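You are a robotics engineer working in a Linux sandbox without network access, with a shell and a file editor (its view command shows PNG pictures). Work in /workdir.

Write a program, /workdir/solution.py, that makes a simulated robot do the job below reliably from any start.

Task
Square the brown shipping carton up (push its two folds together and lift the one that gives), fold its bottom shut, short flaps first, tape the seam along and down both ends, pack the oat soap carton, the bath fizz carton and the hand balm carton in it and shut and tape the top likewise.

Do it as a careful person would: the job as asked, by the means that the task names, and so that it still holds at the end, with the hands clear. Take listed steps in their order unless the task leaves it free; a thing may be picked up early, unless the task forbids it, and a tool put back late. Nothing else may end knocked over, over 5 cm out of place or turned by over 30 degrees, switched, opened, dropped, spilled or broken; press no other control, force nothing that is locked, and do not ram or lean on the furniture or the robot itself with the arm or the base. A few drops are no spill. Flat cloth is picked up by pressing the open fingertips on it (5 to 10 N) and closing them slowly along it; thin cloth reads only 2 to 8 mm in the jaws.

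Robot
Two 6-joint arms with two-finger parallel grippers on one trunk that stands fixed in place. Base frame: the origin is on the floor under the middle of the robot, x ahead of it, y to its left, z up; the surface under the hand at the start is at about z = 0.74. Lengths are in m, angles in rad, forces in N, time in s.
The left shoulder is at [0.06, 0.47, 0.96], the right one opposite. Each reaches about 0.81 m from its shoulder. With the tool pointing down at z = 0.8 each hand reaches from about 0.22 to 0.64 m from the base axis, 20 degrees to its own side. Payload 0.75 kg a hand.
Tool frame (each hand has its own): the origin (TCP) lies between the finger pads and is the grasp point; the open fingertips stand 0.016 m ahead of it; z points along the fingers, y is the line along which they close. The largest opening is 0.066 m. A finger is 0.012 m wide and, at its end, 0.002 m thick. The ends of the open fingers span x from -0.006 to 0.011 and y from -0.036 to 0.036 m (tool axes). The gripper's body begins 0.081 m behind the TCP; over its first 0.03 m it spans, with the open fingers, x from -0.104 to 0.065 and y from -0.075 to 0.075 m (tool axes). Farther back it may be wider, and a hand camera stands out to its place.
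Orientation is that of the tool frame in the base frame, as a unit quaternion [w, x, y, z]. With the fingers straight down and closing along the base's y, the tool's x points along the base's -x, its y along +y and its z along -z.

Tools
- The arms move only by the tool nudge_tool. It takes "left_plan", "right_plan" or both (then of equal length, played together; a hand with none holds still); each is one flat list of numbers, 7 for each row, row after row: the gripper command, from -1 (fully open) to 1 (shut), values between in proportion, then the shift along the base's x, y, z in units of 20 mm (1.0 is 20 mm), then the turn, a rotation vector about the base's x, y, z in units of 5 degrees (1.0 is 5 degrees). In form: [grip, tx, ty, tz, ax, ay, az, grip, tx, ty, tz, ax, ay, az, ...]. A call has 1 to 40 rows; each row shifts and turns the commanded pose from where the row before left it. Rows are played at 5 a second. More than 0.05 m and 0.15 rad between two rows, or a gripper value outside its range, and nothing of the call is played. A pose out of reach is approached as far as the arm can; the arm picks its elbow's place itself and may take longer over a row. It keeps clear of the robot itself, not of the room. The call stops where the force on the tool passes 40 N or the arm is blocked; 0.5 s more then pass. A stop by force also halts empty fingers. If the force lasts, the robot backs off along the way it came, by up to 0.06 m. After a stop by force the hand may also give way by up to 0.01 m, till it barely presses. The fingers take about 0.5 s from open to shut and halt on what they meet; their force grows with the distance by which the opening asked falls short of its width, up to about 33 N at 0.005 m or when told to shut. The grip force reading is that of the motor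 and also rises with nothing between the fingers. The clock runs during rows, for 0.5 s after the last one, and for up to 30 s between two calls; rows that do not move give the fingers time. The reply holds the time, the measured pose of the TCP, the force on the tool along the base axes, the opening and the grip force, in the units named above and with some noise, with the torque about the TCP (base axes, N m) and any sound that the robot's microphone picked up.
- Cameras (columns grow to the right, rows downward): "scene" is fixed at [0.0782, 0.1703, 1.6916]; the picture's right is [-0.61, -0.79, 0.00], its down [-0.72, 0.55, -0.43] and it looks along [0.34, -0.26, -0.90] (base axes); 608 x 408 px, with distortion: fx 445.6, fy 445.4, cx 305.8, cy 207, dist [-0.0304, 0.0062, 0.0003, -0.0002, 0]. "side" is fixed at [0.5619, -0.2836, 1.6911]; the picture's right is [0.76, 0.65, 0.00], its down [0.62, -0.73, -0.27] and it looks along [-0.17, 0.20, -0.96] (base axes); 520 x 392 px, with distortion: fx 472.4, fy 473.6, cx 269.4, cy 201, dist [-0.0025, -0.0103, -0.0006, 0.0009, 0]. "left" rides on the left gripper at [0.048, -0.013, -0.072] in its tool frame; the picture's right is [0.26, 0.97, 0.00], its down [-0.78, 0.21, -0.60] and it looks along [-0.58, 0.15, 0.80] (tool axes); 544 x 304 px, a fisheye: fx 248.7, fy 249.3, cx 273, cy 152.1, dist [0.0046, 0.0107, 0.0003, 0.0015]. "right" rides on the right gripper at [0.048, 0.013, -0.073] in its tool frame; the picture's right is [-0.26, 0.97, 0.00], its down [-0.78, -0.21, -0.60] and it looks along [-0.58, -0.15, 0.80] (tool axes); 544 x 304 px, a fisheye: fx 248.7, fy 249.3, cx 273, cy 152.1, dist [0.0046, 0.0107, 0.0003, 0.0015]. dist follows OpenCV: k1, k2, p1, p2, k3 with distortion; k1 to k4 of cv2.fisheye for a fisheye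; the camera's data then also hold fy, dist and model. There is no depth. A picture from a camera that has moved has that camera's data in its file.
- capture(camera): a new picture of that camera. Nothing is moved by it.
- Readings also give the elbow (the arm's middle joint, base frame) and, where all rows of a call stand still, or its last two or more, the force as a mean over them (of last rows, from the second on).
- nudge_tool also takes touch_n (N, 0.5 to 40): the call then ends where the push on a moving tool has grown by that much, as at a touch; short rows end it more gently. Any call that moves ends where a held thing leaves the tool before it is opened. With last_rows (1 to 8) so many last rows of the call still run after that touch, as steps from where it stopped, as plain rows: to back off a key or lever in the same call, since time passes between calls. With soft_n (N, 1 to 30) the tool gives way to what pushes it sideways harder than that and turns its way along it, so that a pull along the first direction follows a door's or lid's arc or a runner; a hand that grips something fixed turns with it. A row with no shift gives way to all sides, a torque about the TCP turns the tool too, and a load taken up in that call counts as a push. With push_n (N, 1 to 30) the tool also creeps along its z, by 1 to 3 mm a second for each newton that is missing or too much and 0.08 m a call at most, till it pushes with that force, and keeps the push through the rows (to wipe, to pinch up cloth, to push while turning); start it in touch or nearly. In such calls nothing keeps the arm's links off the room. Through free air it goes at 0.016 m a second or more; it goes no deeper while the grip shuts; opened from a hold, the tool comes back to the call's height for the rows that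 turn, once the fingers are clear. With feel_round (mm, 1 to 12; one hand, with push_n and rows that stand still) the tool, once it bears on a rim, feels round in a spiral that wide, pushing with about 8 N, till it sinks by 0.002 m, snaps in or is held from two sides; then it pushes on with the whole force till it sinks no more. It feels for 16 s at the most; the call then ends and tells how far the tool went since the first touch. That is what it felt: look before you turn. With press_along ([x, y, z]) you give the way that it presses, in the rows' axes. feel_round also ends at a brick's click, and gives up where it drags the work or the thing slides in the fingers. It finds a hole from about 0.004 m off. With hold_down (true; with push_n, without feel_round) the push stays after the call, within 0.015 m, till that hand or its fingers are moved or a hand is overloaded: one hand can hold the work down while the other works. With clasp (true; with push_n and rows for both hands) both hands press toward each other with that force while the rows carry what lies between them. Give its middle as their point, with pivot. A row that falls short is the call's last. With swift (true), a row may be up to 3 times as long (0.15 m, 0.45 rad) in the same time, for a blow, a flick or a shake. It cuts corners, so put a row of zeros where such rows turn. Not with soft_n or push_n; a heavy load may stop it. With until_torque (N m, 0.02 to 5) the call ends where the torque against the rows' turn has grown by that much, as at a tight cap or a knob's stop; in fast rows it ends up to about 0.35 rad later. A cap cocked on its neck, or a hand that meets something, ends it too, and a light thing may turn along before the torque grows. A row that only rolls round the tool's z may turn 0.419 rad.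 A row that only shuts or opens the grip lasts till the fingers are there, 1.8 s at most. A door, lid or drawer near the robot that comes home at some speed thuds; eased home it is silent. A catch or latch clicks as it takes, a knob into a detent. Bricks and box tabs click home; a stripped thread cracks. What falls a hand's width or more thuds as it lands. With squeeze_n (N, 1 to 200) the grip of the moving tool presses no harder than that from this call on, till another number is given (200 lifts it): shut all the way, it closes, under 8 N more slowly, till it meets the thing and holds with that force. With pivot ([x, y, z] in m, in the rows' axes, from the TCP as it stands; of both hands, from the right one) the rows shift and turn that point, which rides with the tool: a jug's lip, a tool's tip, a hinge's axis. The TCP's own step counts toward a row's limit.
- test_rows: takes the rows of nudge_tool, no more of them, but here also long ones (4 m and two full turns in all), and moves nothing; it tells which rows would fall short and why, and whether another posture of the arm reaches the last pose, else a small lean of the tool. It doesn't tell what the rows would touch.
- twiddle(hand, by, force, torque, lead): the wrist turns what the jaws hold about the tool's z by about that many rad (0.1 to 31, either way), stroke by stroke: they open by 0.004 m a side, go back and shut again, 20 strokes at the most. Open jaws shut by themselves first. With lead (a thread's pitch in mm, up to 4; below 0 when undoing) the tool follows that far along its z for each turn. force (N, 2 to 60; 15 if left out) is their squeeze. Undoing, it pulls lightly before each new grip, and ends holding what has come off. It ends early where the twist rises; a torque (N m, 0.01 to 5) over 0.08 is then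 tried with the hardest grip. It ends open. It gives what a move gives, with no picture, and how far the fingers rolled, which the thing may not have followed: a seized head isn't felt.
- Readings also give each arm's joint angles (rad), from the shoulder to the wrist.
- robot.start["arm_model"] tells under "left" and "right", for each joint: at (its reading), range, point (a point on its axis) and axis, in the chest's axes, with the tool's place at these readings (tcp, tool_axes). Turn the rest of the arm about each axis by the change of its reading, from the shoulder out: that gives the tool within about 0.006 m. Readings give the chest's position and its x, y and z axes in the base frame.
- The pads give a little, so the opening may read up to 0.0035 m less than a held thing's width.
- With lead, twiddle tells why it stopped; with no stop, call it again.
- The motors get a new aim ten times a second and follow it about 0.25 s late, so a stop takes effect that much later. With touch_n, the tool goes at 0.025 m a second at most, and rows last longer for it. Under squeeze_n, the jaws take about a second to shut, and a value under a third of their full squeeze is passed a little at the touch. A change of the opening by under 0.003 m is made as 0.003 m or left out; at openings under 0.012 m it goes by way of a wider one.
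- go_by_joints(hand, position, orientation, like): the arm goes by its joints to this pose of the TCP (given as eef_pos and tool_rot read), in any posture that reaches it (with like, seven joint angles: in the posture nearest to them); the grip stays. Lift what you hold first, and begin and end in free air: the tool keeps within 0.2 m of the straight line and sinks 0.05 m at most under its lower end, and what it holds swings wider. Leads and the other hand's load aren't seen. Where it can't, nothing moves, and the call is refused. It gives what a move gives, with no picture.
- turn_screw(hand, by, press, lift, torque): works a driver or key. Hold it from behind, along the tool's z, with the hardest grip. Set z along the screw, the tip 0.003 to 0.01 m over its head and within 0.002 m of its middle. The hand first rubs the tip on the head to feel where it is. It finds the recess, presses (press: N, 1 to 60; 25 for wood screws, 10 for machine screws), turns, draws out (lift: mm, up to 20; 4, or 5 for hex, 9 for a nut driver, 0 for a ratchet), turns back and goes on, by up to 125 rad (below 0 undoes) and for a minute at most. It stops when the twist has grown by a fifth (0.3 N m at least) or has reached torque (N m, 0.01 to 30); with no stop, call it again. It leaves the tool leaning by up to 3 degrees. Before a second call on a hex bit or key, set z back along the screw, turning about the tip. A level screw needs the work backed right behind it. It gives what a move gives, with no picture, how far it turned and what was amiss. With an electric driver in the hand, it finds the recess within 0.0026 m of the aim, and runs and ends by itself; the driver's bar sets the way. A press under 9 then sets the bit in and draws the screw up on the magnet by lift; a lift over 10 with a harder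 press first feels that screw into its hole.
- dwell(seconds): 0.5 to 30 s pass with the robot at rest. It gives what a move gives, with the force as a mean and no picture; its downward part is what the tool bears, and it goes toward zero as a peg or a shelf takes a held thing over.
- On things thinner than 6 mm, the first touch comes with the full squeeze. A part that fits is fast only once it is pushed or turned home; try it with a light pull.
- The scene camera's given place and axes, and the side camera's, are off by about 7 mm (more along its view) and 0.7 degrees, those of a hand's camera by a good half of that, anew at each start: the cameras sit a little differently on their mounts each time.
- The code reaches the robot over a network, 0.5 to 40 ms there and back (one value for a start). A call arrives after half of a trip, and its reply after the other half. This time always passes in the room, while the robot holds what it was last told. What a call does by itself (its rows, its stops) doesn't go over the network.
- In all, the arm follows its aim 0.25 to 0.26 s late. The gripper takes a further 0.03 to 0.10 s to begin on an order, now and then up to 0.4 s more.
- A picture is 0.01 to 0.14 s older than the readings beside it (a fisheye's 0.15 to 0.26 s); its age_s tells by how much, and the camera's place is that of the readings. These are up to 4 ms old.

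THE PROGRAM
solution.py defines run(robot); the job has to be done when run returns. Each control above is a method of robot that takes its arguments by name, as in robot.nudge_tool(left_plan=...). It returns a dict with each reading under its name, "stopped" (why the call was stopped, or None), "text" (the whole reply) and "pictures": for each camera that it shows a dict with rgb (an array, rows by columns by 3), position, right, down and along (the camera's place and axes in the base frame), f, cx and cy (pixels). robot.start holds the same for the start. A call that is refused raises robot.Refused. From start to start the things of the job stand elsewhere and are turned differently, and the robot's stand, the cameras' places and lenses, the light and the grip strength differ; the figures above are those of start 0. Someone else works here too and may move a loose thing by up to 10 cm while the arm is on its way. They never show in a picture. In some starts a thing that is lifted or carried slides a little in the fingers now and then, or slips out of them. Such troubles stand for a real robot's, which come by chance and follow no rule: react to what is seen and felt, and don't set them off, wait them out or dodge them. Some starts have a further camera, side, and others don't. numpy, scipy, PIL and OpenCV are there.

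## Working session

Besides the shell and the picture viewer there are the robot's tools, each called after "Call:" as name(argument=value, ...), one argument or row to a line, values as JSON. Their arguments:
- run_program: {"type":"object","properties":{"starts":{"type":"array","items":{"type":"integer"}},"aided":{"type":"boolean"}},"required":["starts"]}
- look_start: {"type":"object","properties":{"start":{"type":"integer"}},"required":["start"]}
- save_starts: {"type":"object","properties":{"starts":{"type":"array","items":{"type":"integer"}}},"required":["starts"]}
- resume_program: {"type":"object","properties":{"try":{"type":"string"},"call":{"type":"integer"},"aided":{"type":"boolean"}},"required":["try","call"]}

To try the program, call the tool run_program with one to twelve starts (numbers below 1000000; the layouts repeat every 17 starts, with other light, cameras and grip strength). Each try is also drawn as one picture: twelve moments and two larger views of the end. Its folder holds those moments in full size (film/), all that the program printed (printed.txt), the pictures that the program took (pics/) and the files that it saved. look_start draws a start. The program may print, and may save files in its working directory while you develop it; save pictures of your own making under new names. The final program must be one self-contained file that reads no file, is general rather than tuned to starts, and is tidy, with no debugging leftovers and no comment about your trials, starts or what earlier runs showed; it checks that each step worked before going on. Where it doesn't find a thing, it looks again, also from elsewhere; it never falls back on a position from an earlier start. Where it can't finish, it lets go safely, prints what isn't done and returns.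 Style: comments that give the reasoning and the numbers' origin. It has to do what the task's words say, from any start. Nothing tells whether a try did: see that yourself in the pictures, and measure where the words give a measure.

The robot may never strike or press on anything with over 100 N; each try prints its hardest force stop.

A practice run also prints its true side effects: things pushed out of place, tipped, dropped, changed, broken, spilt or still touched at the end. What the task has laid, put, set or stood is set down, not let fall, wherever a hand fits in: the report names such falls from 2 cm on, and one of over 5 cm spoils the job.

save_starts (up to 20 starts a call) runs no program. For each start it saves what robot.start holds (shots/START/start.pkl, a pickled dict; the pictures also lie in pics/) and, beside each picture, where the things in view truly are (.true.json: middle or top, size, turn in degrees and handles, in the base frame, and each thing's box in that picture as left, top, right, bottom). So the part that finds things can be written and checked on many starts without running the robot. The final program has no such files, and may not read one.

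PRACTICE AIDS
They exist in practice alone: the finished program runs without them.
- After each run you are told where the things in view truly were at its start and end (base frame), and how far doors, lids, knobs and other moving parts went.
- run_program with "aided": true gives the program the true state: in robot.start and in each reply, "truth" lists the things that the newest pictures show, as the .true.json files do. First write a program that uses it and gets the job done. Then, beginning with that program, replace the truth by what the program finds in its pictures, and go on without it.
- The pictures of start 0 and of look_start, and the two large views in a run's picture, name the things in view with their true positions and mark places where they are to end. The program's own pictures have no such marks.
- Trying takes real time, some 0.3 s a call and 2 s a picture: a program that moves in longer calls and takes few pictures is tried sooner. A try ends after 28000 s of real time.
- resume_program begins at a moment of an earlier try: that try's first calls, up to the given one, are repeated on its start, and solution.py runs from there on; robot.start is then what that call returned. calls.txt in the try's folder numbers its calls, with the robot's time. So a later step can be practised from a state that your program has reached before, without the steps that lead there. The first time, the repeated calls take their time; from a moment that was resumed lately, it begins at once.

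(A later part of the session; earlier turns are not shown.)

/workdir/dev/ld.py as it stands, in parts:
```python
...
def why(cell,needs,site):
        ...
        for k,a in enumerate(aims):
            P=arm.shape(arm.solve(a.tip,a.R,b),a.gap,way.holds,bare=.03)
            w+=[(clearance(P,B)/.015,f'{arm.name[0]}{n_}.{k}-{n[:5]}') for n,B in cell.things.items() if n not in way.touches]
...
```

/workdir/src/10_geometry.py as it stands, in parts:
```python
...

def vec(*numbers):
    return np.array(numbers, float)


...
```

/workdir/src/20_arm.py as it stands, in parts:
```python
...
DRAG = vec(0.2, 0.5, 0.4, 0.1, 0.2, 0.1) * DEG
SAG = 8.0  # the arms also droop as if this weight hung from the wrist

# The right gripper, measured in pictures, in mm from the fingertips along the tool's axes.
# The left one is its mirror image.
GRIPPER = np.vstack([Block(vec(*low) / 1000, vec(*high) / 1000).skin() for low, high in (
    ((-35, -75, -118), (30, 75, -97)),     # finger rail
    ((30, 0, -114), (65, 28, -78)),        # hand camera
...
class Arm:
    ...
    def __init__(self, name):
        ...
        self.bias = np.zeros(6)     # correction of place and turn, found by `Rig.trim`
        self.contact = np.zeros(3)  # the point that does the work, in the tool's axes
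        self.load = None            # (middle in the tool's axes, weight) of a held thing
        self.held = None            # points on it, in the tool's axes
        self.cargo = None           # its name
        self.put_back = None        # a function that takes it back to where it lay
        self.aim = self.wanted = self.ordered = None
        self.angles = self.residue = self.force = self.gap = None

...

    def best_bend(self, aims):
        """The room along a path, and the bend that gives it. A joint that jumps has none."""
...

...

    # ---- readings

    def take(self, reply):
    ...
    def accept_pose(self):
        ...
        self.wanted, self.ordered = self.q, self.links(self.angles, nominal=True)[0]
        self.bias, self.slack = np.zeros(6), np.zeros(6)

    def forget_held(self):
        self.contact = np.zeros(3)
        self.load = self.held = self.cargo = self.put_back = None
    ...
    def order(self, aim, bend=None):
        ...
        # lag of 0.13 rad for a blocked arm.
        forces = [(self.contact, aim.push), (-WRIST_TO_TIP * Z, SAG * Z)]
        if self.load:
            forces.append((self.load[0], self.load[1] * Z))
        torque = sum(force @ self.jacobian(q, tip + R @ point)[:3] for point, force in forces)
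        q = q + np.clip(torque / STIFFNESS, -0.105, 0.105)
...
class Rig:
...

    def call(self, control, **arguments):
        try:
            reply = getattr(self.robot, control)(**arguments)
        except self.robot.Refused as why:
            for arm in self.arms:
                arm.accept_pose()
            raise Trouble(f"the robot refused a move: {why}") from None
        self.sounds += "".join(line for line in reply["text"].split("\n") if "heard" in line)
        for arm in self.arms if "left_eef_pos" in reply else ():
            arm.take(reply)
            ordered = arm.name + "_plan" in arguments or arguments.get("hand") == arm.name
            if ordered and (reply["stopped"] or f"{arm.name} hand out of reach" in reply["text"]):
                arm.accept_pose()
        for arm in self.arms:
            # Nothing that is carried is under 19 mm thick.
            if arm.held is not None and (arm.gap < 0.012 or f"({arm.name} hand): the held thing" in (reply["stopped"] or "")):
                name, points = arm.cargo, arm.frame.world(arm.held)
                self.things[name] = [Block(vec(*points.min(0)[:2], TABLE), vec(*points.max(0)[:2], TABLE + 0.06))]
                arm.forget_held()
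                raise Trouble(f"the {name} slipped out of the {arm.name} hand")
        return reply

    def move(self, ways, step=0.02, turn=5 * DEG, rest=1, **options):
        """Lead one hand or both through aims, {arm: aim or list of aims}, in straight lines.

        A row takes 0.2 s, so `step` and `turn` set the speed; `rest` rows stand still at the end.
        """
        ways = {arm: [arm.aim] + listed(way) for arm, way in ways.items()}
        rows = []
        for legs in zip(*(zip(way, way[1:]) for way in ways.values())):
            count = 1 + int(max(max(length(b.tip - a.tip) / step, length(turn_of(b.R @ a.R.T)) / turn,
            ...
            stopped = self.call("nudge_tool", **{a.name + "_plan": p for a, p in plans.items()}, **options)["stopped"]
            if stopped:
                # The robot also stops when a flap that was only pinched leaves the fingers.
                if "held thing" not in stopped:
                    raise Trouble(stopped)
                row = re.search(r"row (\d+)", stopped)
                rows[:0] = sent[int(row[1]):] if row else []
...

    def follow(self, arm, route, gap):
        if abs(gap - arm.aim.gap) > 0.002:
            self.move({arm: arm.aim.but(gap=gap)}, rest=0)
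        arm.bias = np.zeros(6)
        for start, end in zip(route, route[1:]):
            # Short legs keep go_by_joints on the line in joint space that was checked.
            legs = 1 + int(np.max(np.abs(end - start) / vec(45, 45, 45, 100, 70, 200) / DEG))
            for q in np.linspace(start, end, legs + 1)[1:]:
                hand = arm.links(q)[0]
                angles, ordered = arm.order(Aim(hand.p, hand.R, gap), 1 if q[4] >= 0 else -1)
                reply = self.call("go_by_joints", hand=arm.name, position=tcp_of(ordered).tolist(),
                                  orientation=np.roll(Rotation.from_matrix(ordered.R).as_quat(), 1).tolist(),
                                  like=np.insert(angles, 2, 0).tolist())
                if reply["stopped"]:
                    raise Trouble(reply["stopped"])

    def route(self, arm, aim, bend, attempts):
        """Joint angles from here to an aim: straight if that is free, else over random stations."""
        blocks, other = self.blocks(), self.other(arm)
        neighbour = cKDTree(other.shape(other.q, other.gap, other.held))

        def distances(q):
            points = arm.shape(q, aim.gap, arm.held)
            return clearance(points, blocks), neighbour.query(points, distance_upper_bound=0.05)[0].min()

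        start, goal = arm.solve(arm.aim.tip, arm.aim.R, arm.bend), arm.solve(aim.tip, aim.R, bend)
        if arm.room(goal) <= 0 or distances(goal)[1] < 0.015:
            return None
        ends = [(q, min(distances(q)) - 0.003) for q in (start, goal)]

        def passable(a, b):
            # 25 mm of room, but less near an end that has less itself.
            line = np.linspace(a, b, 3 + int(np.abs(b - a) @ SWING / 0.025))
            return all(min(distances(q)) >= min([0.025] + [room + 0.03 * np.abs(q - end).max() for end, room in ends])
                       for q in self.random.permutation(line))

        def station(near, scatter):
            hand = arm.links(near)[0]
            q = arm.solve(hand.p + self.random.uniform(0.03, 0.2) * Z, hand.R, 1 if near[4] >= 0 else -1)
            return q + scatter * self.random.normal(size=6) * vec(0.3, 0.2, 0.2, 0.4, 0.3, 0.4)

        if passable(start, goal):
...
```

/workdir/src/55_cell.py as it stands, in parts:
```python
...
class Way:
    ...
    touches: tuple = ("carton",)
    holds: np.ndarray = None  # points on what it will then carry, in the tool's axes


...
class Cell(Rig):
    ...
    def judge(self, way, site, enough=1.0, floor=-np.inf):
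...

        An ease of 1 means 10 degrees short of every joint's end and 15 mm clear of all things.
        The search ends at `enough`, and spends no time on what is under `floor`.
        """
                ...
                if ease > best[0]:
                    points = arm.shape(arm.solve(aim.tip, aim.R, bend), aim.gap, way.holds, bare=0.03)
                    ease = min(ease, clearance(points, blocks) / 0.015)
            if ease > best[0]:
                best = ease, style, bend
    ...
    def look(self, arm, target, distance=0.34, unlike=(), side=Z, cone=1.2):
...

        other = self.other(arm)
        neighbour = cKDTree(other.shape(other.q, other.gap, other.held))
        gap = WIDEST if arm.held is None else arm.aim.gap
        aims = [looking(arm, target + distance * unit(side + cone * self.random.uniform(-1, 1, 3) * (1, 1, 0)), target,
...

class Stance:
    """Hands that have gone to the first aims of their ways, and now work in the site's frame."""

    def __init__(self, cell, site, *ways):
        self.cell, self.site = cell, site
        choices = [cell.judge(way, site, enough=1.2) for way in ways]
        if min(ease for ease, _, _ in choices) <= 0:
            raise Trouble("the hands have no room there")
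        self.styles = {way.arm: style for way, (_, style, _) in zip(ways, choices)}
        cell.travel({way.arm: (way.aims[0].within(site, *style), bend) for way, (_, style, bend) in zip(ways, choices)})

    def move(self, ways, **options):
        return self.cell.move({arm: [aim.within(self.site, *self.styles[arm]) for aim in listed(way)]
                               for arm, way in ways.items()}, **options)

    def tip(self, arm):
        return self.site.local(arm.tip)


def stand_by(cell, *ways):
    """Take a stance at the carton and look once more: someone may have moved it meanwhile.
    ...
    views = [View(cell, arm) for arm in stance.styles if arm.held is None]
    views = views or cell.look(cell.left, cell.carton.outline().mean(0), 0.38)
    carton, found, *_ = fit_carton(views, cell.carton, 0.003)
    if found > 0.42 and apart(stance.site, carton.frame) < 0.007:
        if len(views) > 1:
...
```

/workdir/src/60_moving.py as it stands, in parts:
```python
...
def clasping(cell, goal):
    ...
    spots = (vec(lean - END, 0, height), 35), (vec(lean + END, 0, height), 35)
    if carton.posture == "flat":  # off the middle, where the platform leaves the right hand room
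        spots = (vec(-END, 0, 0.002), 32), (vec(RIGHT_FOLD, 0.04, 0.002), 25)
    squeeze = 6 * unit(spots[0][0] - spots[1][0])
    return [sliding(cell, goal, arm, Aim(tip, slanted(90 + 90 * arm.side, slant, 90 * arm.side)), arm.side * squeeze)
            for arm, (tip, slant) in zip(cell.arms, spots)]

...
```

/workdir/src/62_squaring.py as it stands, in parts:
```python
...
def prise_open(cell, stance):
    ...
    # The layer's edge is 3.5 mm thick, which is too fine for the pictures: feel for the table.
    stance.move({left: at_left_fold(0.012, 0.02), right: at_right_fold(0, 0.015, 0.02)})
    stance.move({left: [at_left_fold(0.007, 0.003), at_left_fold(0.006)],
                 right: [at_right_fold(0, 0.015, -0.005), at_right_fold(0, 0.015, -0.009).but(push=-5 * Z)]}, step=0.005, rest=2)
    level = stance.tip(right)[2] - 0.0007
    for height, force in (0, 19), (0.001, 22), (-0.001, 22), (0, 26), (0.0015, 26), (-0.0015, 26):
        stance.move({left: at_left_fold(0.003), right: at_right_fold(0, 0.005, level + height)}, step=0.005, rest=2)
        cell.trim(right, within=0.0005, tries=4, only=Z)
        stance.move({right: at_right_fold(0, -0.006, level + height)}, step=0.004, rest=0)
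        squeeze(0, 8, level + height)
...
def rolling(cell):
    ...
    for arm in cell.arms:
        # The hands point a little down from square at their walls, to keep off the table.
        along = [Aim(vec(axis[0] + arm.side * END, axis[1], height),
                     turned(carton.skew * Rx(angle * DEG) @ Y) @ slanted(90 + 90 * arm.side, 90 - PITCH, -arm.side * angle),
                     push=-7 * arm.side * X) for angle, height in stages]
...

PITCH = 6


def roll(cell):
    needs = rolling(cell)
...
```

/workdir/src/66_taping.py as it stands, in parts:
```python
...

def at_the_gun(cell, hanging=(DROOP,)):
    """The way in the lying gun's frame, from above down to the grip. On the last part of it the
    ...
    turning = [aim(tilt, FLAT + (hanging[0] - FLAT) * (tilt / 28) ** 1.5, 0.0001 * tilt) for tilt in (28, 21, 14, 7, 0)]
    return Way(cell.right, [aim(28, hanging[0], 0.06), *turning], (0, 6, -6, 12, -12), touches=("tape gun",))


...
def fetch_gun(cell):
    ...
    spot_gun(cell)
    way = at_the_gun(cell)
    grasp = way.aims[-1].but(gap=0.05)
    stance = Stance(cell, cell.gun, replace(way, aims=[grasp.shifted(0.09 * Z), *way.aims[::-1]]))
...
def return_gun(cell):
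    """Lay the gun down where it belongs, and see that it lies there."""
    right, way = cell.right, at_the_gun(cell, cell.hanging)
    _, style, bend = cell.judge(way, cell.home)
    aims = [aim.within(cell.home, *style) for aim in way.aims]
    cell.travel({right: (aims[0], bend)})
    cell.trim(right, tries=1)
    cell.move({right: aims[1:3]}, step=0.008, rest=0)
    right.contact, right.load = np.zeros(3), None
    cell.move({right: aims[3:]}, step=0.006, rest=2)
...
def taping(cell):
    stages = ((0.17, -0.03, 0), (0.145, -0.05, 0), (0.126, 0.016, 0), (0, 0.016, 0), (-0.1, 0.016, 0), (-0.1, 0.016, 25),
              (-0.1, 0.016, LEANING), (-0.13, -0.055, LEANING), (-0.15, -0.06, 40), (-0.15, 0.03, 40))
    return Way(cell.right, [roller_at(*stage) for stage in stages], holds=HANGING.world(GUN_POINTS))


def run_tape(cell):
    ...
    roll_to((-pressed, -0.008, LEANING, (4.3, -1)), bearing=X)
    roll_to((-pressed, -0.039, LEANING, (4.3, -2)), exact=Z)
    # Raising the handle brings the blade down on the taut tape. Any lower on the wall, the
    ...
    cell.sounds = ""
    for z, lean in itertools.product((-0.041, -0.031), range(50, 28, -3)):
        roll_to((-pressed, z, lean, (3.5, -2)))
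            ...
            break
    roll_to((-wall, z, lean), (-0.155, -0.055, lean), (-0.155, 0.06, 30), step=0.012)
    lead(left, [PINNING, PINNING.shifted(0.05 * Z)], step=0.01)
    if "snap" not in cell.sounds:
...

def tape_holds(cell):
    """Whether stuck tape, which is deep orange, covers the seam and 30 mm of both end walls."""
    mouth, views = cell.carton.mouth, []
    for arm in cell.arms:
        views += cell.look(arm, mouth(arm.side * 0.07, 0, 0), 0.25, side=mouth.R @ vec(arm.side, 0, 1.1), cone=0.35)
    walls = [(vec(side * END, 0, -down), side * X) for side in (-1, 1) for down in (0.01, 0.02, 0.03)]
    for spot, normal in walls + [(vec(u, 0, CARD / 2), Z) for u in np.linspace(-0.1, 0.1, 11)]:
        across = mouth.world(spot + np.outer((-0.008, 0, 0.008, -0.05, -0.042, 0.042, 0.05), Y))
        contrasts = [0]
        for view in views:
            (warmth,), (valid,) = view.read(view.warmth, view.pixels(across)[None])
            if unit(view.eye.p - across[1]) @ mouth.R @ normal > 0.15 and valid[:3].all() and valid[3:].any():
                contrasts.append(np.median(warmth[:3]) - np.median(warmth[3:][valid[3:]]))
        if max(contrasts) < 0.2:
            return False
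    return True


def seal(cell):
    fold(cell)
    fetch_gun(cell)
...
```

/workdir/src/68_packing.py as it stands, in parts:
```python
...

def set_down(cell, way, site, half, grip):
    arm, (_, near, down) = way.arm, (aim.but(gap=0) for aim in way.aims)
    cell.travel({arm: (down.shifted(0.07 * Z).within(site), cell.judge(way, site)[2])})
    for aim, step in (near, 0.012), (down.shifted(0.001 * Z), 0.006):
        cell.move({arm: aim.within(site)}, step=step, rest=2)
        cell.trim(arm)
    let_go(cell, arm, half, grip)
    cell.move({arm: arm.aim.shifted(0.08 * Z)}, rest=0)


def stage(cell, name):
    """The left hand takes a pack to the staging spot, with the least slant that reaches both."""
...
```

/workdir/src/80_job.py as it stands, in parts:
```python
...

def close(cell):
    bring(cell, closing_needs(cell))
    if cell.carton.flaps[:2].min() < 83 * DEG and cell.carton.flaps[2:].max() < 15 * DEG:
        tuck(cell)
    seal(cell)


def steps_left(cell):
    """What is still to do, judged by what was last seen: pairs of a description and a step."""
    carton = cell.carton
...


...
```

```bash
cd /workdir; for d in 064_start0 064_start13 064_start2 065_start0 065_start13 065_start2 065_start5 065_start15 065_start11 055_start8; do echo $d; grep -h "prise_open\|squeeze" runs/$d/log.txt | sed -n '2p;6,8p' | cut -c1-200; done
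```

```text
064_start0
#93 nu prise_open:1446 t108 l[0.352 0.033 0.741] e[-2 1 1][0 0 -0] F[-8 12 16] w0 | r[0.387 -0.361 0.741] e[-1 0 1][-0 -0 0] F[-1 -2 14] w0 
#97 nu squeeze:1439 t114 l[0.355 0.028 0.741] e[1 2 1][0 -0 -0] F[-3 13 8] w0 | r[0.383 -0.342 0.749] e[-4 4 0][0 1 0] F[2 -8 -0] w0 
#98 nu squeeze:1439 t116 l[0.356 0.027 0.742] e[2 1 2][0 -0 1] F[-3 24 -0] w0 | r[0.383 -0.342 0.750] e[-4 4 1][0 1 1] F[2 -21 -0] w0 
#99 nu squeeze:1439 t119 l[0.355 0.026 0.742] e[1 0 2][-0 -0 -0] F[-1 11 -0] w0 | r[0.384 -0.331 0.803] e[-2 6 3][0 0 1] F[1 -12 1] w0 
064_start13
#93 nu prise_open:1446 t107 l[0.454 -0.031 0.741] e[-0 1 1][0 -0 -0] F[-6 10 9] w0 | r[0.352 -0.414 0.738] e[-3 -0 -2][-0 0 1] F[-1 -2 9] w0 
#97 nu squeeze:1439 t112 l[0.455 -0.034 0.741] e[3 3 1][0 0 0] F[-1 13 7] w0 | r[0.361 -0.394 0.749] e[2 5 2][0 -0 0] F[-1 -7 0] w0 
#98 nu squeeze:1439 t114 l[0.456 -0.036 0.741] e[4 1 1][-0 -0 0] F[2 21 1] w0 | r[0.361 -0.395 0.749] e[2 4 3][0 -0 1] F[-5 -19 0] w0 
#99 nu squeeze:1439 t117 l[0.457 -0.036 0.741] e[5 1 1][-1 -0 0] F[4 12 4] w0 | r[0.360 -0.385 0.799] e[-1 5 1][1 0 0] F[-1 -11 0] w0 
064_start2
#100 nu prise_open:1446 t119 l[0.338 -0.107 0.740] e[0 1 0][0 0 -0] F[-4 8 9] w0 | r[0.431 -0.491 0.741] e[-1 1 1][-0 -0 0] F[-2 -2 14] w0 
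#104 nu prise_open:1452 t124 r[0.427 -0.475 0.750] e[-0 -4 0][-0 0 -0] F[4 -3 -1] w0 
#105 nu squeeze:1439 t125 l[0.340 -0.112 0.741] e[1 2 1][0 -0 -0] F[-6 17 10] w0 | r[0.427 -0.478 0.751] e[-2 -1 2][-0 0 0] F[0 -11 0] w0 
#106 nu squeeze:1439 t127 l[0.340 -0.113 0.741] e[1 1 1][0 -1 -1] F[-6 26 -0] w0 | r[0.426 -0.477 0.751] e[-2 -1 1][0 -0 1] F[6 -25 2] w0 
065_start0
#96 nu prise_open:1474 t110 l[0.356 0.031 0.741] e[-0 2 1][0 -0 -0] F[-8 12 16] w0 | r[0.384 -0.364 0.740] e[-2 1 0][-0 -0 1] F[-2 -1 14] w0 
#100 nu squeeze:1467 t115 l[0.359 0.025 0.741] e[3 2 1][0 -0 0] F[-3 13 6] w0 | r[0.381 -0.345 0.750] e[-4 4 1][0 0 1] F[1 -8 0] w0 
#101 nu squeeze:1467 t117 l[0.358 0.023 0.742] e[2 -0 2][-0 -0 0] F[-2 21 -0] w0 | r[0.381 -0.346 0.750] e[-4 3 2][0 1 1] F[2 -20 -0] w0 
#102 nu squeeze:1467 t120 l[0.358 0.023 0.741] e[2 0 1][-0 -0 0] F[0 12 4] w0 | r[0.381 -0.334 0.803] e[-3 6 3][0 1 1] F[-1 -11 1] w0 
065_start13
#97 nu prise_open:1474 t112 l[0.449 -0.035 0.742] e[-0 1 2][0 -0 -0] F[-7 9 12] w0 | r[0.342 -0.417 0.738] e[-4 1 -2][-0 1 0] F[1 1 10] w0 
#101 nu squeeze:1467 t118 l[0.453 -0.042 0.742] e[6 0 2][-1 -0 0] F[5 18 4] w0 | r[0.352 -0.400 0.748] e[1 4 2][0 -0 1] F[-6 -21 1] w0 
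#102 nu squeeze:1467 t121 l[0.452 -0.042 0.742] e[5 0 2][-1 -0 0] F[4 13 4] w0 | r[0.351 -0.389 0.799] e[-1 5 2][1 1 1] F[-2 -11 0] w0 
065_start2
#125 nu prise_open:1474 t146 l[0.333 -0.108 0.740] e[-0 1 0][0 0 0] F[-4 8 10] w0 | r[0.427 -0.490 0.742] e[-1 2 2][0 0 0] F[-3 -0 16] w0 
#129 nu squeeze:1467 t151 l[0.334 -0.112 0.741] e[-0 3 1][0 -0 -0] F[-7 21 10] w0 | r[0.423 -0.477 0.750] e[-1 1 -1][0 0 1] F[0 -11 0] w0 
#130 nu squeeze:1467 t153 l[0.335 -0.113 0.741] e[0 1 1][0 -0 -1] F[-6 26 0] w0 | r[0.422 -0.479 0.750] e[-1 -1 -0][0 0 1] F[7 -25 1] w0 
#131 nu squeeze:1467 t156 l[0.336 -0.114 0.741] e[1 1 1][0 -0 -1] F[-4 16 5] w0 | r[0.422 -0.466 0.805] e[-0 2 3][0 0 0] F[3 -12 2] w0 
065_start5
#94 nu prise_open:1474 t107 l[0.393 -0.104 0.741] e[0 1 1][0 -0 -0] F[-5 8 9] w0 | r[0.423 -0.498 0.742] e[-0 -0 2][0 -0 0] F[-2 -2 18] w0 
#98 nu prise_open:1479 t112 r[0.422 -0.486 0.751] e[-2 2 0][0 0 -0] F[0 -0 -1] w0 
#99 nu prise_open:1480 t113 r[0.422 -0.478 0.749] e[-1 -1 -1][-0 0 0] F[3 -1 -2] w0 
#100 nu squeeze:1467 t115 l[0.396 -0.108 0.741] e[3 2 1][0 -0 0] F[-4 16 7] w0 | r[0.419 -0.479 0.750] e[-4 4 -0][0 1 0] F[-0 -10 0] w0 
065_start15
#115 nu prise_open:1474 t154 l[0.359 -0.052 0.741] e[-0 2 1][0 -0 -0] F[-6 11 13] w0 | r[0.325 -0.447 0.740] e[-4 0 -0][-0 0 0] F[-3 -2 14] w0 
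#119 nu squeeze:1467 t159 l[0.361 -0.057 0.741] e[2 2 1][0 -0 0] F[-2 13 7] w0 | r[0.326 -0.428 0.749] e[-4 4 1][0 1 1] F[1 -8 1] w0 
#120 nu squeeze:1467 t161 l[0.362 -0.058 0.742] e[3 1 2][0 -0 -0] F[2 23 -1] w0 | r[0.325 -0.428 0.749] e[-5 4 1][0 1 1] F[-2 -21 0] w0 
#121 nu squeeze:1467 t164 l[0.361 -0.059 0.741] e[2 1 1][-0 -1 -0] F[1 14 3] w0 | r[0.330 -0.418 0.802] e[-0 5 3][1 0 1] F[-0 -10 1] w0 
065_start11
055_start8
#79 nu prise_open:1352 t82 l[0.371 0.037 0.741] e[-1 1 1][0 0 -0] F[-6 10 13] w0 | r[0.472 -0.347 0.740] e[-2 -1 -0][-0 0 0] F[-2 -2 11] w0 
#83 nu squeeze:1345 t87 l[0.374 0.032 0.741] e[0 2 1][0 -0 -0] F[-5 13 7] w0 | r[0.465 -0.328 0.748] e[-4 3 0][0 1 0] F[2 -9 1] w0 
#84 nu squeeze:1345 t89 l[0.375 0.030 0.742] e[1 1 2][-0 -0 -0] F[-5 21 0] w0 | r[0.465 -0.330 0.749] e[-5 2 1][0 1 0] F[6 -18 -0] w0 
#85 nu squeeze:1345 t92 l[0.375 0.031 0.741] e[1 1 1][0 -0 0] F[-3 11 4] w0 | r[0.466 -0.315 0.806] e[-2 8 6][1 0 1] F[3 -11 2] w0 
```

```bash
cd /workdir; cat dev/tapes2.py; python3 dev/tapes2.py 065 2>&1 | cut -c1-220 | head -50; for s in 0 13 2 15; do echo S$s; grep -h -B2 "snap" runs/065_start$s/log.txt | cut -c1-140; done
```

```text
"""contrast profiles of each tape_holds"""
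exec(open('/workdir/dev/ld.py').read())
ims=[]
for d in rundirs(sys.argv[1]):
    s=d.split('start')[-1]
    if sys.argv[2:] and s not in sys.argv[2:]: continue
    L=open(d+'/log.txt').read().split('\n')
    for k,l in enumerate(L):
        if l.startswith('DID run_tape'):
            j=next((j for j in range(k,len(L)) if ' ca peek' in L[j]),None)
            if j is None: continue
            n=int(L[j].split()[0][1:]); n0=int(L[k+1].split()[1]); V=views_of(d,n0,n)[-2:]
            if len(V)<2 or n-n0<15: continue
            c=load(d,str(n)).carton; mouth=c.mouth
            def con(spot,normal):
                across=mouth.world(spot+np.outer((-0.008,0,0.008,-0.05,-0.042,0.042,0.05),Y)); o=[0]
                for view in V:
                    (w,),(valid,)=view.read(view.warmth,view.pixels(across)[None])
                    if unit(view.eye.p-across[1])@mouth.R@normal>.15 and valid[:3].all() and valid[3:].any(): o.append(np.median(w[:3])-np.median(w[3:][valid[3:]]))
                return max(o)*100
            print(s,n,c.posture[:3],'far',f([con(vec(-END,0,-z),-X) for z in np.arange(.01,.075,.01)]),'top min',f(min(con(vec(u,0,CARD/2),Z) for u in np.linspace(-.1,.1,11))),'near',f([con(vec(END,0,-z),X) for z in np.arange(.01,.075,.01)]))
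            row=[]
            for side,v in zip((-1,1),V):
                g=np.stack(np.broadcast_arrays(side*END,np.arange(-.077,.077,.001)[None,:],-np.arange(0,.1,.001)[:,None]),-1); im=v.read(v.rgb[...,::-1].copy(),v.pixels(mouth.world(g)))[0]
                im=np.clip(im*(150/np.median(im[...,2])),0,255).astype(np.uint8); ims.append(cv2.putText(im,f'{s} {n}',(2,95),0,.35,(255,255,255)))
sheet(ims,8,1.2)
0 335 bot far [78 77 76 20 0 0 1] top min [54] near [66 64 64 63 61 9 2]
13 353 bot far [66 64 61 60 57 27 2] top min [43] near [64 62 63 61 63 23 0]
13 850 upr far [51 48 44 27 36 39 37] top min [52] near [50 48 47 43 51 53 51]
15 407 bot far [80 76 75 73 66 21 0] top min [58] near [18 18 19 12 12 9 2]
15 661 bot far [72 69 66 59 10 0 1] top min [54] near [37 42 38 38 36 34 24]
2 364 bot far [76 75 74 72 68 14 0] top min [61] near [48 46 47 41 42 11 2]
2 923 upr far [61 51 49 47 43 40 39] top min [36] near [41 32 31 31 40 42 44]
S0
#300 nu lead:1817 t439 r[0.151 0.009 1.008] e[-2 -3 -3][0 -0 -1] F[-4 3 -2] w23 
#301 nu lead:1817 t441 r[0.159 0.004 1.009] e[-1 -3 -7][0 -0 -1] F[-4 6 -5] w23 
#302 nu lead:1817 t442 r[0.167 0.000 1.016] e[-1 -4 -7][-0 -0 -1] F[-3 5 -5] w23  heard: snap
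--
#786 nu bear:471 t1108 r[0.461 -0.220 0.973] e[-3 -4 -5][-0 1 0] F[4 -2 -5] w22 
#787 nu bear:471 t1109 r[0.460 -0.218 0.972] e[-4 -5 -6][-1 0 1] F[4 -3 -5] w22 
#788 nu lead:1817 t1112 r[0.461 -0.215 1.019] e[-2 -1 -4][-1 1 1] F[4 -3 -6] w22  heard: snap, rip, rip
--
#817 nu bear:471 t1171 r[0.214 0.077 0.977] e[-2 -5 5][1 1 -1] F[-2 -3 -4] w23 
#818 nu lead:1817 t1173 r[0.214 0.077 0.946] e[-2 -5 6][1 1 -1] F[-3 3 -3] w23  heard: rip
#819 nu lead:1819 t1174 r[0.214 0.077 0.939] e[-2 -5 -2][1 1 -1] F[-2 2 -2] w23  heard: snap, rip
#820 nu lead:1817 t1176 r[0.219 0.071 0.936] e[-3 -7 -8][-1 1 -1] F[-3 8 -5] w23 
#821 nu lead:1817 t1177 r[0.223 0.066 0.942] e[-4 -7 -8][-1 1 -1] F[-2 6 -6] w23  heard: snap
--
#925 nu bear:471 t1337 r[0.457 -0.215 0.977] e[-3 -5 -4][-1 0 1] F[3 -3 -6] w22 
#926 nu bear:471 t1338 r[0.457 -0.215 0.977] e[-3 -5 -4][-1 0 1] F[3 -3 -4] w22 
#927 nu lead:1817 t1341 r[0.458 -0.213 1.023] e[-0 -2 -3][-0 0 1] F[4 -2 -7] w22  heard: snap, rip, rip
--
#955 nu lead:1817 t1399 r[0.203 0.080 0.962] e[-1 -4 -11][1 1 -0] F[-4 10 -5] w23  heard: rip
#956 nu bear:471 t1400 r[0.206 0.081 0.969] e[0 -3 -5][1 1 -1] F[-2 -4 -4] w23 
#957 nu lead:1817 t1402 r[0.207 0.082 0.939] e[2 -2 -3][1 0 -1] F[-2 2 -2] w23  heard: rip, snap, rip
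--
#959 nu lead:1819 t1405 r[0.206 0.082 0.939] e[1 -3 -4][1 1 -1] F[-2 2 -5] w23 
#960 nu lead:1817 t1406 r[0.211 0.074 0.942] e[-0 -5 -5][-0 1 -1] F[-3 8 -5] w23 
#961 nu lead:1817 t1407 r[0.216 0.069 0.947] e[-0 -6 -5][-1 1 -0] F[-3 8 -4] w23  heard: snap
--
#1053 nu bear:471 t1546 r[0.456 -0.214 0.976] e[-4 -5 -4][-1 1 1] F[4 -2 -6] w22 
#1054 nu bear:471 t1548 r[0.456 -0.214 0.976] e[-4 -5 -4][-1 1 1] F[5 -3 -5] w22 
#1055 nu lead:1817 t1550 r[0.456 -0.213 1.022] e[-3 -3 -3][-1 1 1] F[3 -3 -6] w22  heard: snap, rip, rip
--
#1084 nu lead:1817 t1610 r[0.204 0.082 0.962] e[-2 -5 -9][0 1 -0] F[-5 11 -5] w23  heard: rip
#1085 nu bear:471 t1611 r[0.207 0.082 0.971] e[-1 -4 -2][1 1 -1] F[-2 -2 -3] w23 
#1086 nu lead:1817 t1613 r[0.207 0.082 0.938] e[-0 -3 -3][1 1 -1] F[-2 5 -2] w23  heard: rip, snap, rip
#1087 nu lead:1819 t1614 r[0.207 0.082 0.939] e[-1 -4 -3][1 1 -1] F[-1 -1 -4] w23 
#1088 nu lead:1819 t1615 r[0.209 0.082 0.944] e[-0 -3 2][1 1 -1] F[-1 0 -5] w23 
#1089 nu lead:1817 t1617 r[0.212 0.076 0.942] e[-2 -6 -4][-0 1 -1] F[-2 9 -5] w23  heard: snap, rip
#1090 nu lead:1817 t1622 r[0.224 0.066 1.080] e[1 -2 0][-0 1 -0] F[1 3 -5] w23  heard: snap
S13
#318 nu lead:1817 t465 r[0.174 -0.003 1.010] e[-3 -3 -1][1 0 -1] F[-3 2 -3] w23  heard: rip
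#319 nu lead:1817 t467 r[0.182 -0.008 1.012] e[-2 -3 -5][0 -0 -1] F[-3 3 -4] w23 
#320 nu lead:1817 t468 r[0.189 -0.012 1.018] e[-2 -3 -5][0 0 -1] F[-3 5 -5] w23  heard: snap
--
#806 nu lead:1819 t1189 r[0.204 -0.009 0.937] e[-0 -4 -1][1 0 -0] F[-4 3 -3] w23 
#807 nu lead:1817 t1190 r[0.212 -0.013 0.939] e[1 -4 -4][0 -0 -1] F[-2 6 -5] w23 
#808 nu lead:1817 t1192 r[0.219 -0.017 0.944] e[1 -4 -5][0 -0 -1] F[-4 6 -6] w23  heard: snap
S2
#321 nu bear:471 t458 r[0.155 -0.030 1.037] e[3 -5 -4][0 -0 -1] F[-6 6 -5] w24 
#322 nu lead:1817 t461 r[0.156 -0.032 1.009] e[3 -5 -2][1 0 -1] F[-4 2 -2] w24  heard: rip
#323 nu lead:1817 t462 r[0.165 -0.036 1.013] e[4 -5 -5][0 -0 -1] F[-3 5 -4] w24  heard: snap
--
#851 nu bear:471 t1205 r[0.511 -0.231 0.981] e[-7 5 1][0 -0 1] F[8 -1 -3] w23 
#852 nu bear:471 t1206 r[0.508 -0.230 0.981] e[-9 6 0][0 -0 1] F[7 -2 -3] w24 
#853 nu bear:471 t1207 r[0.507 -0.230 0.981] e[-10 6 0][0 -1 1] F[9 -2 -4] w24  heard: snap, rip
#854 nu lead:1817 t1210 r[0.506 -0.228 1.027] e[-9 7 2][0 -1 1] F[5 -2 -6] w24  heard: snap, rip, rip
--
#882 nu lead:1817 t1268 r[0.189 -0.036 0.972] e[3 -4 1][1 -0 -1] F[-4 5 -4] w24  heard: rip
#883 nu bear:471 t1269 r[0.189 -0.036 0.972] e[3 -4 1][1 -0 -1] F[-5 4 -5] w24 
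#884 nu lead:1817 t1272 r[0.190 -0.037 0.941] e[3 -5 1][1 0 -1] F[-3 2 -2] w24  heard: rip, snap, rip
#885 nu lead:1817 t1273 r[0.197 -0.042 0.945] e[4 -4 -1][1 -0 -1] F[-3 4 -6] w24  heard: snap
S15
#372 nu bear:471 t563 r[0.149 -0.007 1.039] e[5 -4 -5][1 0 -0] F[-5 6 -3] w23 
#373 nu lead:1817 t565 r[0.150 -0.007 1.012] e[5 -4 -2][1 0 -1] F[-3 2 -3] w23  heard: rip
#374 nu lead:1817 t566 r[0.158 -0.013 1.013] e[6 -5 -6][0 0 -1] F[-3 4 -5] w23  heard: snap
--
#620 nu lead:1817 t938 r[0.156 0.003 1.040] e[6 -4 -3][1 -0 -1] F[-4 6 -4] w24  heard: rip
#621 nu lead:1817 t940 r[0.157 0.002 1.013] e[6 -5 -1][1 0 -1] F[-4 2 -3] w24  heard: rip
#622 nu lead:1817 t942 r[0.165 -0.003 1.015] e[7 -5 -4][0 -0 -1] F[-4 5 -4] w24  heard: snap
--
#1082 nu lead:1817 t1601 r[0.219 0.085 0.962] e[1 -6 -9][0 0 -0] F[-3 7 -6] w23  heard: rip
#1083 nu bear:471 t1602 r[0.222 0.085 0.968] e[3 -5 -4][1 0 -1] F[-1 -1 -5] w23 
#1084 nu lead:1817 t1604 r[0.222 0.085 0.940] e[3 -5 -1][1 0 -1] F[-2 2 -2] w23  heard: rip, snap, rip
#1085 nu lead:1817 t1606 r[0.225 0.077 0.936] e[1 -8 -9][-0 1 -1] F[-3 7 -5] w23  heard: rip, snap
```

```bash
cd /workdir; cp -r src /tmp/src_ctx10_start; cat > /tmp/e1.py <<'E'
import sys; sys.path.insert(0,'/workdir/dev')
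from ed import *
A='20_arm.py'
sub(A,'''SAG = 8.0  # the arms also droop as if this weight hung from the wrist
''','''SAG = 8.0  # the arms also droop as if this weight hung from the wrist
# The weight of such an arm, lumped at elbow, wrist and fingertips, and the torque (N m) that
# the shoulder can just lift. A stretched arm with the tape gun in its hand exceeds that.
OWN_WEIGHT, STALL = vec(8.6, 8.2, 3.2), 10.1
NO_LOAD = np.zeros(3), 0.0
''')
sub(A,'''        self.load = None            # (middle in the tool's axes, weight) of a held thing
''','''        self.load = NO_LOAD         # (middle in the tool's axes, weight) of a held thing
''')
sub(A,'''        self.aim = self.wanted = self.ordered = None
''','''        self.aim = self.wanted = self.ordered = self.accepted = None
''')
sub(A,'''    def best_bend(self, aims):''','''    def reserve(self, q, load):
        """The torque that the shoulder has left for lifting."""
        hand, points, axes = self.links(q)
        levers = np.vstack([points[2], points[4], hand.p, hand(*load[0])]) - points[0]
        return STALL - np.r_[OWN_WEIGHT, load[1]] @ np.cross(Z, levers) @ axes[1]

    def best_bend(self, aims):''')
sub(A,'''        self.contact = np.zeros(3)
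        self.load = self.held = self.cargo = self.put_back = None
''','''        self.contact, self.load = np.zeros(3), NO_LOAD
        self.held = self.cargo = self.put_back = None
''')
sub(A,'''        forces = [(self.contact, aim.push), (-WRIST_TO_TIP * Z, SAG * Z)]
        if self.load:
            forces.append((self.load[0], self.load[1] * Z))
''','''        forces = (self.contact, aim.push), (-WRIST_TO_TIP * Z, SAG * Z), (self.load[0], self.load[1] * Z)
''')
between(A,'''    def call(self, control, **arguments):''','''    def move(self, ways''','''    def call(self, control, **arguments):
        """Use one of the robot's controls, and keep the arms' orders in step with the robot's."""
        try:
            reply = getattr(self.robot, control)(**arguments)
        except self.robot.Refused as why:
            for arm in self.arms:
                arm.aim, arm.wanted, arm.ordered, arm.slack = arm.accepted
            raise Refusal(f"the robot refused a move: {why}") from None
        self.sounds += "".join(line for line in reply["text"].split("\\n") if "heard" in line)
        if control == "capture":
            return reply
        for arm in self.arms:
            arm.take(reply)
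            aim, bias = arm.aim, arm.bias
            if reply["stopped"] or f"{arm.name} hand out of reach" in reply["text"]:
                arm.accept_pose()
            if arm.name + "_plan" not in arguments and arguments.get("hand") != arm.name:
                arm.aim, arm.bias = aim, bias  # a bystander takes its aim up again
            arm.accepted = arm.aim, arm.wanted, arm.ordered, arm.slack
        for arm in self.arms:
            # Nothing that is carried is under 19 mm thick.
            if arm.held is not None and (arm.gap < 0.012 or f"({arm.name} hand): the held thing" in reply["text"]):
                name, points = arm.cargo, arm.frame.world(arm.held)
                self.things[name] = [Block(vec(*points.min(0)[:2], TABLE), vec(*points.max(0)[:2], TABLE + 0.06))]
                arm.forget_held()
                raise Trouble(f"the {name} slipped out of the {arm.name} hand")
        return reply

''')
sub(A,'''            if stopped:
                # The robot also stops when a flap''','''            if stopped:
                for arm in self.arms:
                    if arm.busy:  # the stop has taken its force off as well
                        self.move({arm: arm.aim}, rest=0)
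                # The robot also stops when a flap''')
sub(A,'''        self.bias, self.slack = np.zeros(6), np.zeros(6)

''','''        self.bias, self.slack = np.zeros(6), np.zeros(6)
        self.accepted = self.aim, self.wanted, self.ordered, self.slack

''')
between(A,'''    def follow(self, arm, route, gap):''','''        def station(near, scatter):''','''    def follow(self, arm, route, gap):
        if abs(gap - arm.aim.gap) > 0.002:
            self.move({arm: arm.aim.but(gap=gap)}, rest=0)
        arm.bias = np.zeros(6)
        for start, end in zip(route, route[1:]):
            # Short legs keep go_by_joints on the line in joint space that was checked.
            stops = np.linspace(start, end, 2 + int(np.max(np.abs(end - start) / vec(45, 45, 45, 100, 70, 120) / DEG)))
            for here, there in zip(stops, stops[1:]):
                aims = [Aim(hand.p, hand.R, gap) for hand in (arm.links(q)[0] for q in np.linspace(here, there, 9)[1:])]
                try:
                    self.go_by_joints(arm, aims[-1], np.sign(there[4]))
                except Refusal:
                    # It wants more room than it needs. Rows can go the same way, but not through a straight wrist.
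                    if here[4] * there[4] < 0:
                        raise
                    self.move({arm: aims}, step=0.03, turn=7 * DEG)

    def go_by_joints(self, arm, aim, bend):
        angles, ordered = arm.order(aim, bend)
        stopped = self.call("go_by_joints", hand=arm.name, position=tcp_of(ordered).tolist(),
                            orientation=np.roll(Rotation.from_matrix(ordered.R).as_quat(), 1).tolist(),
                            like=np.insert(angles, 2, 0).tolist())["stopped"]
        if stopped:
            raise Trouble(stopped)

    def route(self, arm, aim, bend, attempts):
        """Joint angles from here to an aim: straight if that is free, else over random stations."""
        blocks, neighbour = self.blocks(), self.other(arm).cloud()

        def margins(q):
            # As shares of what is wanted: 25 mm from things, 45 mm from the other arm, 0.5 N m.
            points = arm.shape(q, aim.gap, arm.held)
            return vec(clearance(points, blocks) / 0.025, neighbour.query(points, distance_upper_bound=0.06)[0].min() / 0.045,
                       arm.reserve(q, arm.load) / 0.5)

        start, goal = arm.solve(arm.aim.tip, arm.aim.R, arm.bend), arm.solve(aim.tip, aim.R, bend)
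        if arm.room(goal) <= 0 or margins(goal)[1] < 0.33:
            return None
        ends = [(q, margins(q) - 0.12) for q in (start, goal)]

        def passable(a, b):
            # Near an end that has less than the whole margins itself, less will do.
            line = np.linspace(a, b, 3 + int(np.abs(b - a) @ SWING / 0.025))
            return all((margins(q) >= np.min([np.ones(3)] + [own + 1.2 * np.abs(q - end).max() for end, own in ends], 0)).all()
                       for q in self.random.permutation(line))

''')
sub(A,'''            q = arm.solve(hand.p + self.random.uniform(0.03, 0.2) * Z, hand.R, 1 if near[4] >= 0 else -1)
            return q + scatter * self.random.normal(size=6) * vec(0.3, 0.2, 0.2, 0.4, 0.3, 0.4)
''','''            inward = (arm.shoulder - hand.p) * (1, 1, 0) * self.random.uniform(0, 0.3) * (arm.reserve(near, arm.load) < 1.5)
            q = arm.solve(hand.p + inward + self.random.uniform(0.03, 0.2) * Z, hand.R, np.sign(near[4]))
            return q + scatter * self.random.normal(size=6) * vec(0.3, 0.2, 0.2, 0.4, 0.3, 0.4)
''')
sub(A,'''    # ---- readings
''','''    def cloud(self):
        """The arm's present shape, ready for asking distances."""
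        return cKDTree(self.shape(self.q, self.gap, self.held))

    # ---- readings
''')
sub('10_geometry.py','''def vec(*numbers):''','''class Refusal(Trouble):
    """The robot did not take an order, and nothing has moved."""


def vec(*numbers):''')
C='55_cell.py'
sub(C,'''    holds: np.ndarray = None  # points on what it will then carry, in the tool's axes
''','''    held: np.ndarray = None  # what it will then carry, as in `Arm`
    load: tuple = NO_LOAD
''')
sub(C,'''        An ease of 1 means 10 degrees short of every joint's end and 15 mm clear of all things.
        The search ends at `enough`, and spends no time on what is under `floor`.''','''        An ease of 1 means 10 degrees short of every joint's end, 15 mm clear of all things, and
        0.8 N m to spare. The search ends at `enough`, and spends no time on what is under `floor`.''')
sub(C,'''                    points = arm.shape(arm.solve(aim.tip, aim.R, bend), aim.gap, way.holds, bare=0.03)
                    ease = min(ease, clearance(points, blocks) / 0.015)
''','''                    q = arm.solve(aim.tip, aim.R, bend)
                    ease = min(ease, clearance(arm.shape(q, aim.gap, way.held, bare=0.03), blocks) / 0.015,
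                               arm.reserve(q, way.load) / 0.8 if way.load[1] else ease)
''')
sub(C,'''        other = self.other(arm)
        neighbour = cKDTree(other.shape(other.q, other.gap, other.held))
        gap = WIDEST''','''        neighbour = self.other(arm).cloud()
        gap = WIDEST''')
between(C,'''class Stance:''','''    def move(self, ways, **options):''','''class Stance:
    """Hands that have gone to the first aims of their ways, and now work in the site's frame."""

    def __init__(self, cell, site, *ways):
        self.cell, self.site, self.styles, self.swept, goals = cell, site, {}, [], {}
        for way in ways:
            ease, style, bend = cell.judge(way, site, enough=1.2)
            if ease <= 0:
                raise Trouble("the hands have no room there")
            aims = [aim.within(site, *style) for aim in way.aims]
            self.styles[way.arm], goals[way.arm] = style, (aims[0], bend)
            self.swept += [way.arm.shape(way.arm.solve(aim.tip, aim.R, bend), aim.gap, way.held) for aim in aims]
        cell.travel({**self.hindrances(), **goals})

    def hindrances(self):
        """Where to send a free hand that has no part in the work but is in its way."""
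        return {arm: parked(arm) for arm in self.cell.arms if arm not in self.styles and not arm.busy
                and arm.cloud().query(np.vstack(self.swept), distance_upper_bound=0.06)[0].min() < 0.05}

''')
sub(C,'''    views = views or cell.look(cell.left, cell.carton.outline().mean(0), 0.38)
''','''    views = views or cell.look(cell.left, cell.carton.outline().mean(0), 0.38)
    cell.travel(stance.hindrances())
''')
M='60_moving.py'
sub(M,'''    if carton.posture == "flat":  # off the middle, where the platform leaves the right hand room
        spots = (vec(-END, 0, 0.002), 32), (vec(RIGHT_FOLD, 0.04, 0.002), 25)
''','''    if carton.posture == "flat":
        # Halfway up the folds, for a fingertip that is pushed along the table digs in; and the
        # right one off the middle, where the platform leaves its hand room.
        spots = (vec(-END, 0, 0.005), 32), (vec(RIGHT_FOLD, 0.04, 0.008), 25)
''')
Q='62_squaring.py'
sub(Q,'''    stance.move({left: at_left_fold(0.012, 0.02), right: at_right_fold(0, 0.015, 0.02)})
    stance.move({left: [at_left_fold(0.007, 0.003), at_left_fold(0.006)],
                 right: [at_right_fold(0, 0.015, -0.005), at_right_fold(0, 0.015, -0.009).but(push=-5 * Z)]}, step=0.005, rest=2)
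    level = stance.tip(right)[2] - 0.0007
''','''    stance.move({left: at_left_fold(0.012, 0.02), right: at_right_fold(0, 0.015, 0.02)})
    stance.move({left: at_left_fold(0.007, 0.005), right: at_right_fold(0, 0.015, -0.002)}, step=0.005)
    for up in -0.0065, -0.008, -0.0095, -0.011:
        stance.move({left: at_left_fold(0.006), right: at_right_fold(0, 0.015, up).but(push=-5 * Z)}, step=0.003, rest=2)
        if right.force[2] > 9:
            break
    level = stance.tip(right)[2] - 0.0007  # the fingers' own give
''')
sub(Q,'''        # The hands point a little down from square at their walls, to keep off the table.
''','''        # The hands point 6 degrees down from square at their walls, to keep off the table.
''')
sub(Q,'90 - PITCH','84')
sub(Q,'''PITCH = 6


''','')
T='66_taping.py'
sub(T,'''    return Way(cell.right, [aim(28, hanging[0], 0.06), *turning], (0, 6, -6, 12, -12), touches=("tape gun",))
''','''    # From far out, the shoulder cannot lift it straight up: it is drawn in at the same time.
    inward = np.clip(length(site.p - cell.right.shoulder) - 0.6, 0, 0.1) * X
    return Way(cell.right, [aim(28, hanging[0], 0.06).shifted(-inward), *turning], (0, 6, -6, 12, -12), touches=("tape gun",))
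''')
sub(T,'def at_the_gun(cell, hanging=(DROOP,)):','def at_the_gun(cell, site, hanging=(DROOP,)):')
sub(T,'way = at_the_gun(cell)\n','way = at_the_gun(cell, cell.gun)\n')
sub(T,'at_the_gun(cell, cell.hanging)','at_the_gun(cell, cell.home, cell.hanging)')
sub(T,'''    cell.travel({right: (aims[0], bend)})
''','''    cell.travel({cell.left: parked(cell.left), right: (aims[0], bend)})
''')
sub(T,'right.contact, right.load = np.zeros(3), None','right.contact, right.load = np.zeros(3), NO_LOAD')
sub(T,'''(-0.13, -0.055, LEANING), (-0.15, -0.06, 40), (-0.15, 0.03, 40))
    return Way(cell.right, [roller_at(*stage) for stage in stages], holds=HANGING.world(GUN_POINTS))
''','''(-0.13, -0.05, LEANING), (-0.145, -0.055, 40), (-0.145, 0.03, 30))
    return Way(cell.right, [roller_at(*stage) for stage in stages],
               held=HANGING.world(GUN_POINTS), load=(HANGING(*GUN_MIDDLE), GUN_WEIGHT))
''')
sub(T,'''(-pressed, -0.039, LEANING, (4.3, -2))''','''(-pressed, -0.041, LEANING, (4.3, -2))''')
sub(T,'''itertools.product((-0.041, -0.031)''','''itertools.product((-0.043, -0.031)''')
sub(T,'''    roll_to((-wall, z, lean), (-0.155, -0.055, lean), (-0.155, 0.06, 30), step=0.012)
''','''    roll_to((-wall, z, lean), (-0.145, -0.055, min(lean, 43)), (-0.145, 0.06, 30), step=0.012)
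''')
between(T,'def tape_holds(cell):',None,'''def tape_holds(cell):
    """Whether stuck tape, which is deep orange, covers the seam and 30 mm of both end walls."""
    mouth, views = cell.carton.mouth, []

    def shows(view, spot, normal):
        across = mouth.world(spot + np.outer((-0.008, 0, 0.008, -0.05, -0.042, 0.042, 0.05), Y))
        (warmth,), (valid,) = view.read(view.warmth, view.pixels(across)[None])
        return (unit(view.eye.p - across[1]) @ mouth.R @ normal > 0.15 and valid[:3].all() and valid[3:].any()
                and np.median(warmth[:3]) - np.median(warmth[3:][valid[3:]]) > 0.2)

    spots = [(vec(side * END, 0, -down), side * X) for side in (-1, 1) for down in (0.01, 0.02, 0.03)]
    spots += [(vec(u, 0, CARD / 2), Z) for u in np.linspace(-0.1, 0.1, 11)]
    for cone in 0.35, 0.6, 0.6:  # glare can bleach it from one side
        for arm in cell.arms:
            views += cell.look(arm, mouth(arm.side * 0.07, 0, 0), 0.25, views, mouth.R @ vec(arm.side, 0, 1.1), cone)
        if all(any(shows(view, *spot) for view in views) for spot in spots):
            return True
    print("The tape does not cover the seam and both ends.")
    return False
''')
P='68_packing.py'
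between(P,'def set_down(','def stage(','''def set_down(cell, way, site, half, grip):
    arm, (_, near, down) = way.arm, (aim.but(gap=0) for aim in way.aims)
    stance = Stance(cell, site, replace(way, aims=[down.shifted(0.07 * Z), near, down]))
    for aim, step in (near, 0.012), (down.shifted(0.001 * Z), 0.006):
        stance.move({arm: aim}, step=step, rest=2)
        cell.trim(arm)
    let_go(cell, arm, half, grip)
    cell.move({arm: arm.aim.shifted(0.08 * Z)}, rest=0)


''')
J='80_job.py'
between(J,'def close(cell):','def steps_left','''def close(cell):
    """Fold and tape the upper end; or, if its flaps stay down by themselves, inspect the tape."""
    if cell.carton.flaps.min() > 80 * DEG and tape_holds(cell):
        return cell.sealed.append(cell.carton.posture)
    bring(cell, closing_needs(cell))
    if cell.carton.flaps[:2].min() < 83 * DEG and cell.carton.flaps[2:].max() < 15 * DEG:
        tuck(cell)
    fold(cell)
    fetch_gun(cell)
    run_tape(cell)
    return_gun(cell)
    locate(cell, cell.carton.but(taped=True))


''')
sub(J,'''    flaps = (0, 0, 0, 0), (90, 90, 0, 0), (60, 60, 0, 0), (90, 90, 25, 25), (90, 90, 90, 90)
    return [carton, *(Carton(frame, carton.posture, DEG * vec(*angles), skew) for angles in flaps),
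            Carton(frame, carton.posture, SHUT, skew, taped=True)]
''','''    flaps = (0, 0, 0, 0), (90, 90, 0, 0), (60, 60, 0, 0), (90, 90, 25, 25)
    states = [carton, *(Carton(frame, carton.posture, DEG * vec(*angles), skew) for angles in flaps)]
    if carton.flaps[2:].min() > 70 * DEG:  # the long flaps were down, so tape may hold them
        states += [Carton(frame, carton.posture, SHUT, skew, taped) for taped in (False, True)]
    return states
''')
E
python3 /tmp/e1.py && ./build.py && sed -i 's/way.holds/way.held/' dev/ld.py && cat > dev/tq4.py <<'E'
exec(open('/workdir/dev/tq.py').read().split("if __name__")[0])
c=load(rundirs('066')[0],'gun'); r=c.right
for q,o in (((93,40,30,-45,101,36),'x'),((80,39,30,-44,101,37),'x'),((80,51,39,-44,101,37),'x'),((80,54,25,-45,101,36),'x'),((80,45,55,-45,101,36),'ok'),((80,31,52,-49,86,37),'ok'),((-21,34,73,13,59,140),'ok5'),((60,20,60,-40,86,60),'ok')):
    print(q,o,round(torque(r,vec(*q)*DEG,r.load),2),round(STALL-r.reserve(vec(*q)*DEG,r.load),2))
E
python3 dev/tq4.py; grep -n "capture\|def capture" -A3 runs/065_start0/calls.txt | head -3
```

```text
(93, 40, 30, -45, 101, 36) x 10.19 10.23
(80, 39, 30, -44, 101, 37) x 10.1 10.15
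(80, 51, 39, -44, 101, 37) x 10.83 10.82
(80, 54, 25, -45, 101, 36) x 11.17 11.17
(80, 45, 55, -45, 101, 36) ok 10.12 10.13
(80, 31, 52, -49, 86, 37) ok 9.78 9.83
(-21, 34, 73, 13, 59, 140) ok5 10.24 10.5
(60, 20, 60, -40, 86, 60) ok 8.69 8.8
8:8 8.7 s capture
9-9 10.1 s go_by_joints
10-10 11.3 s nudge_tool
```

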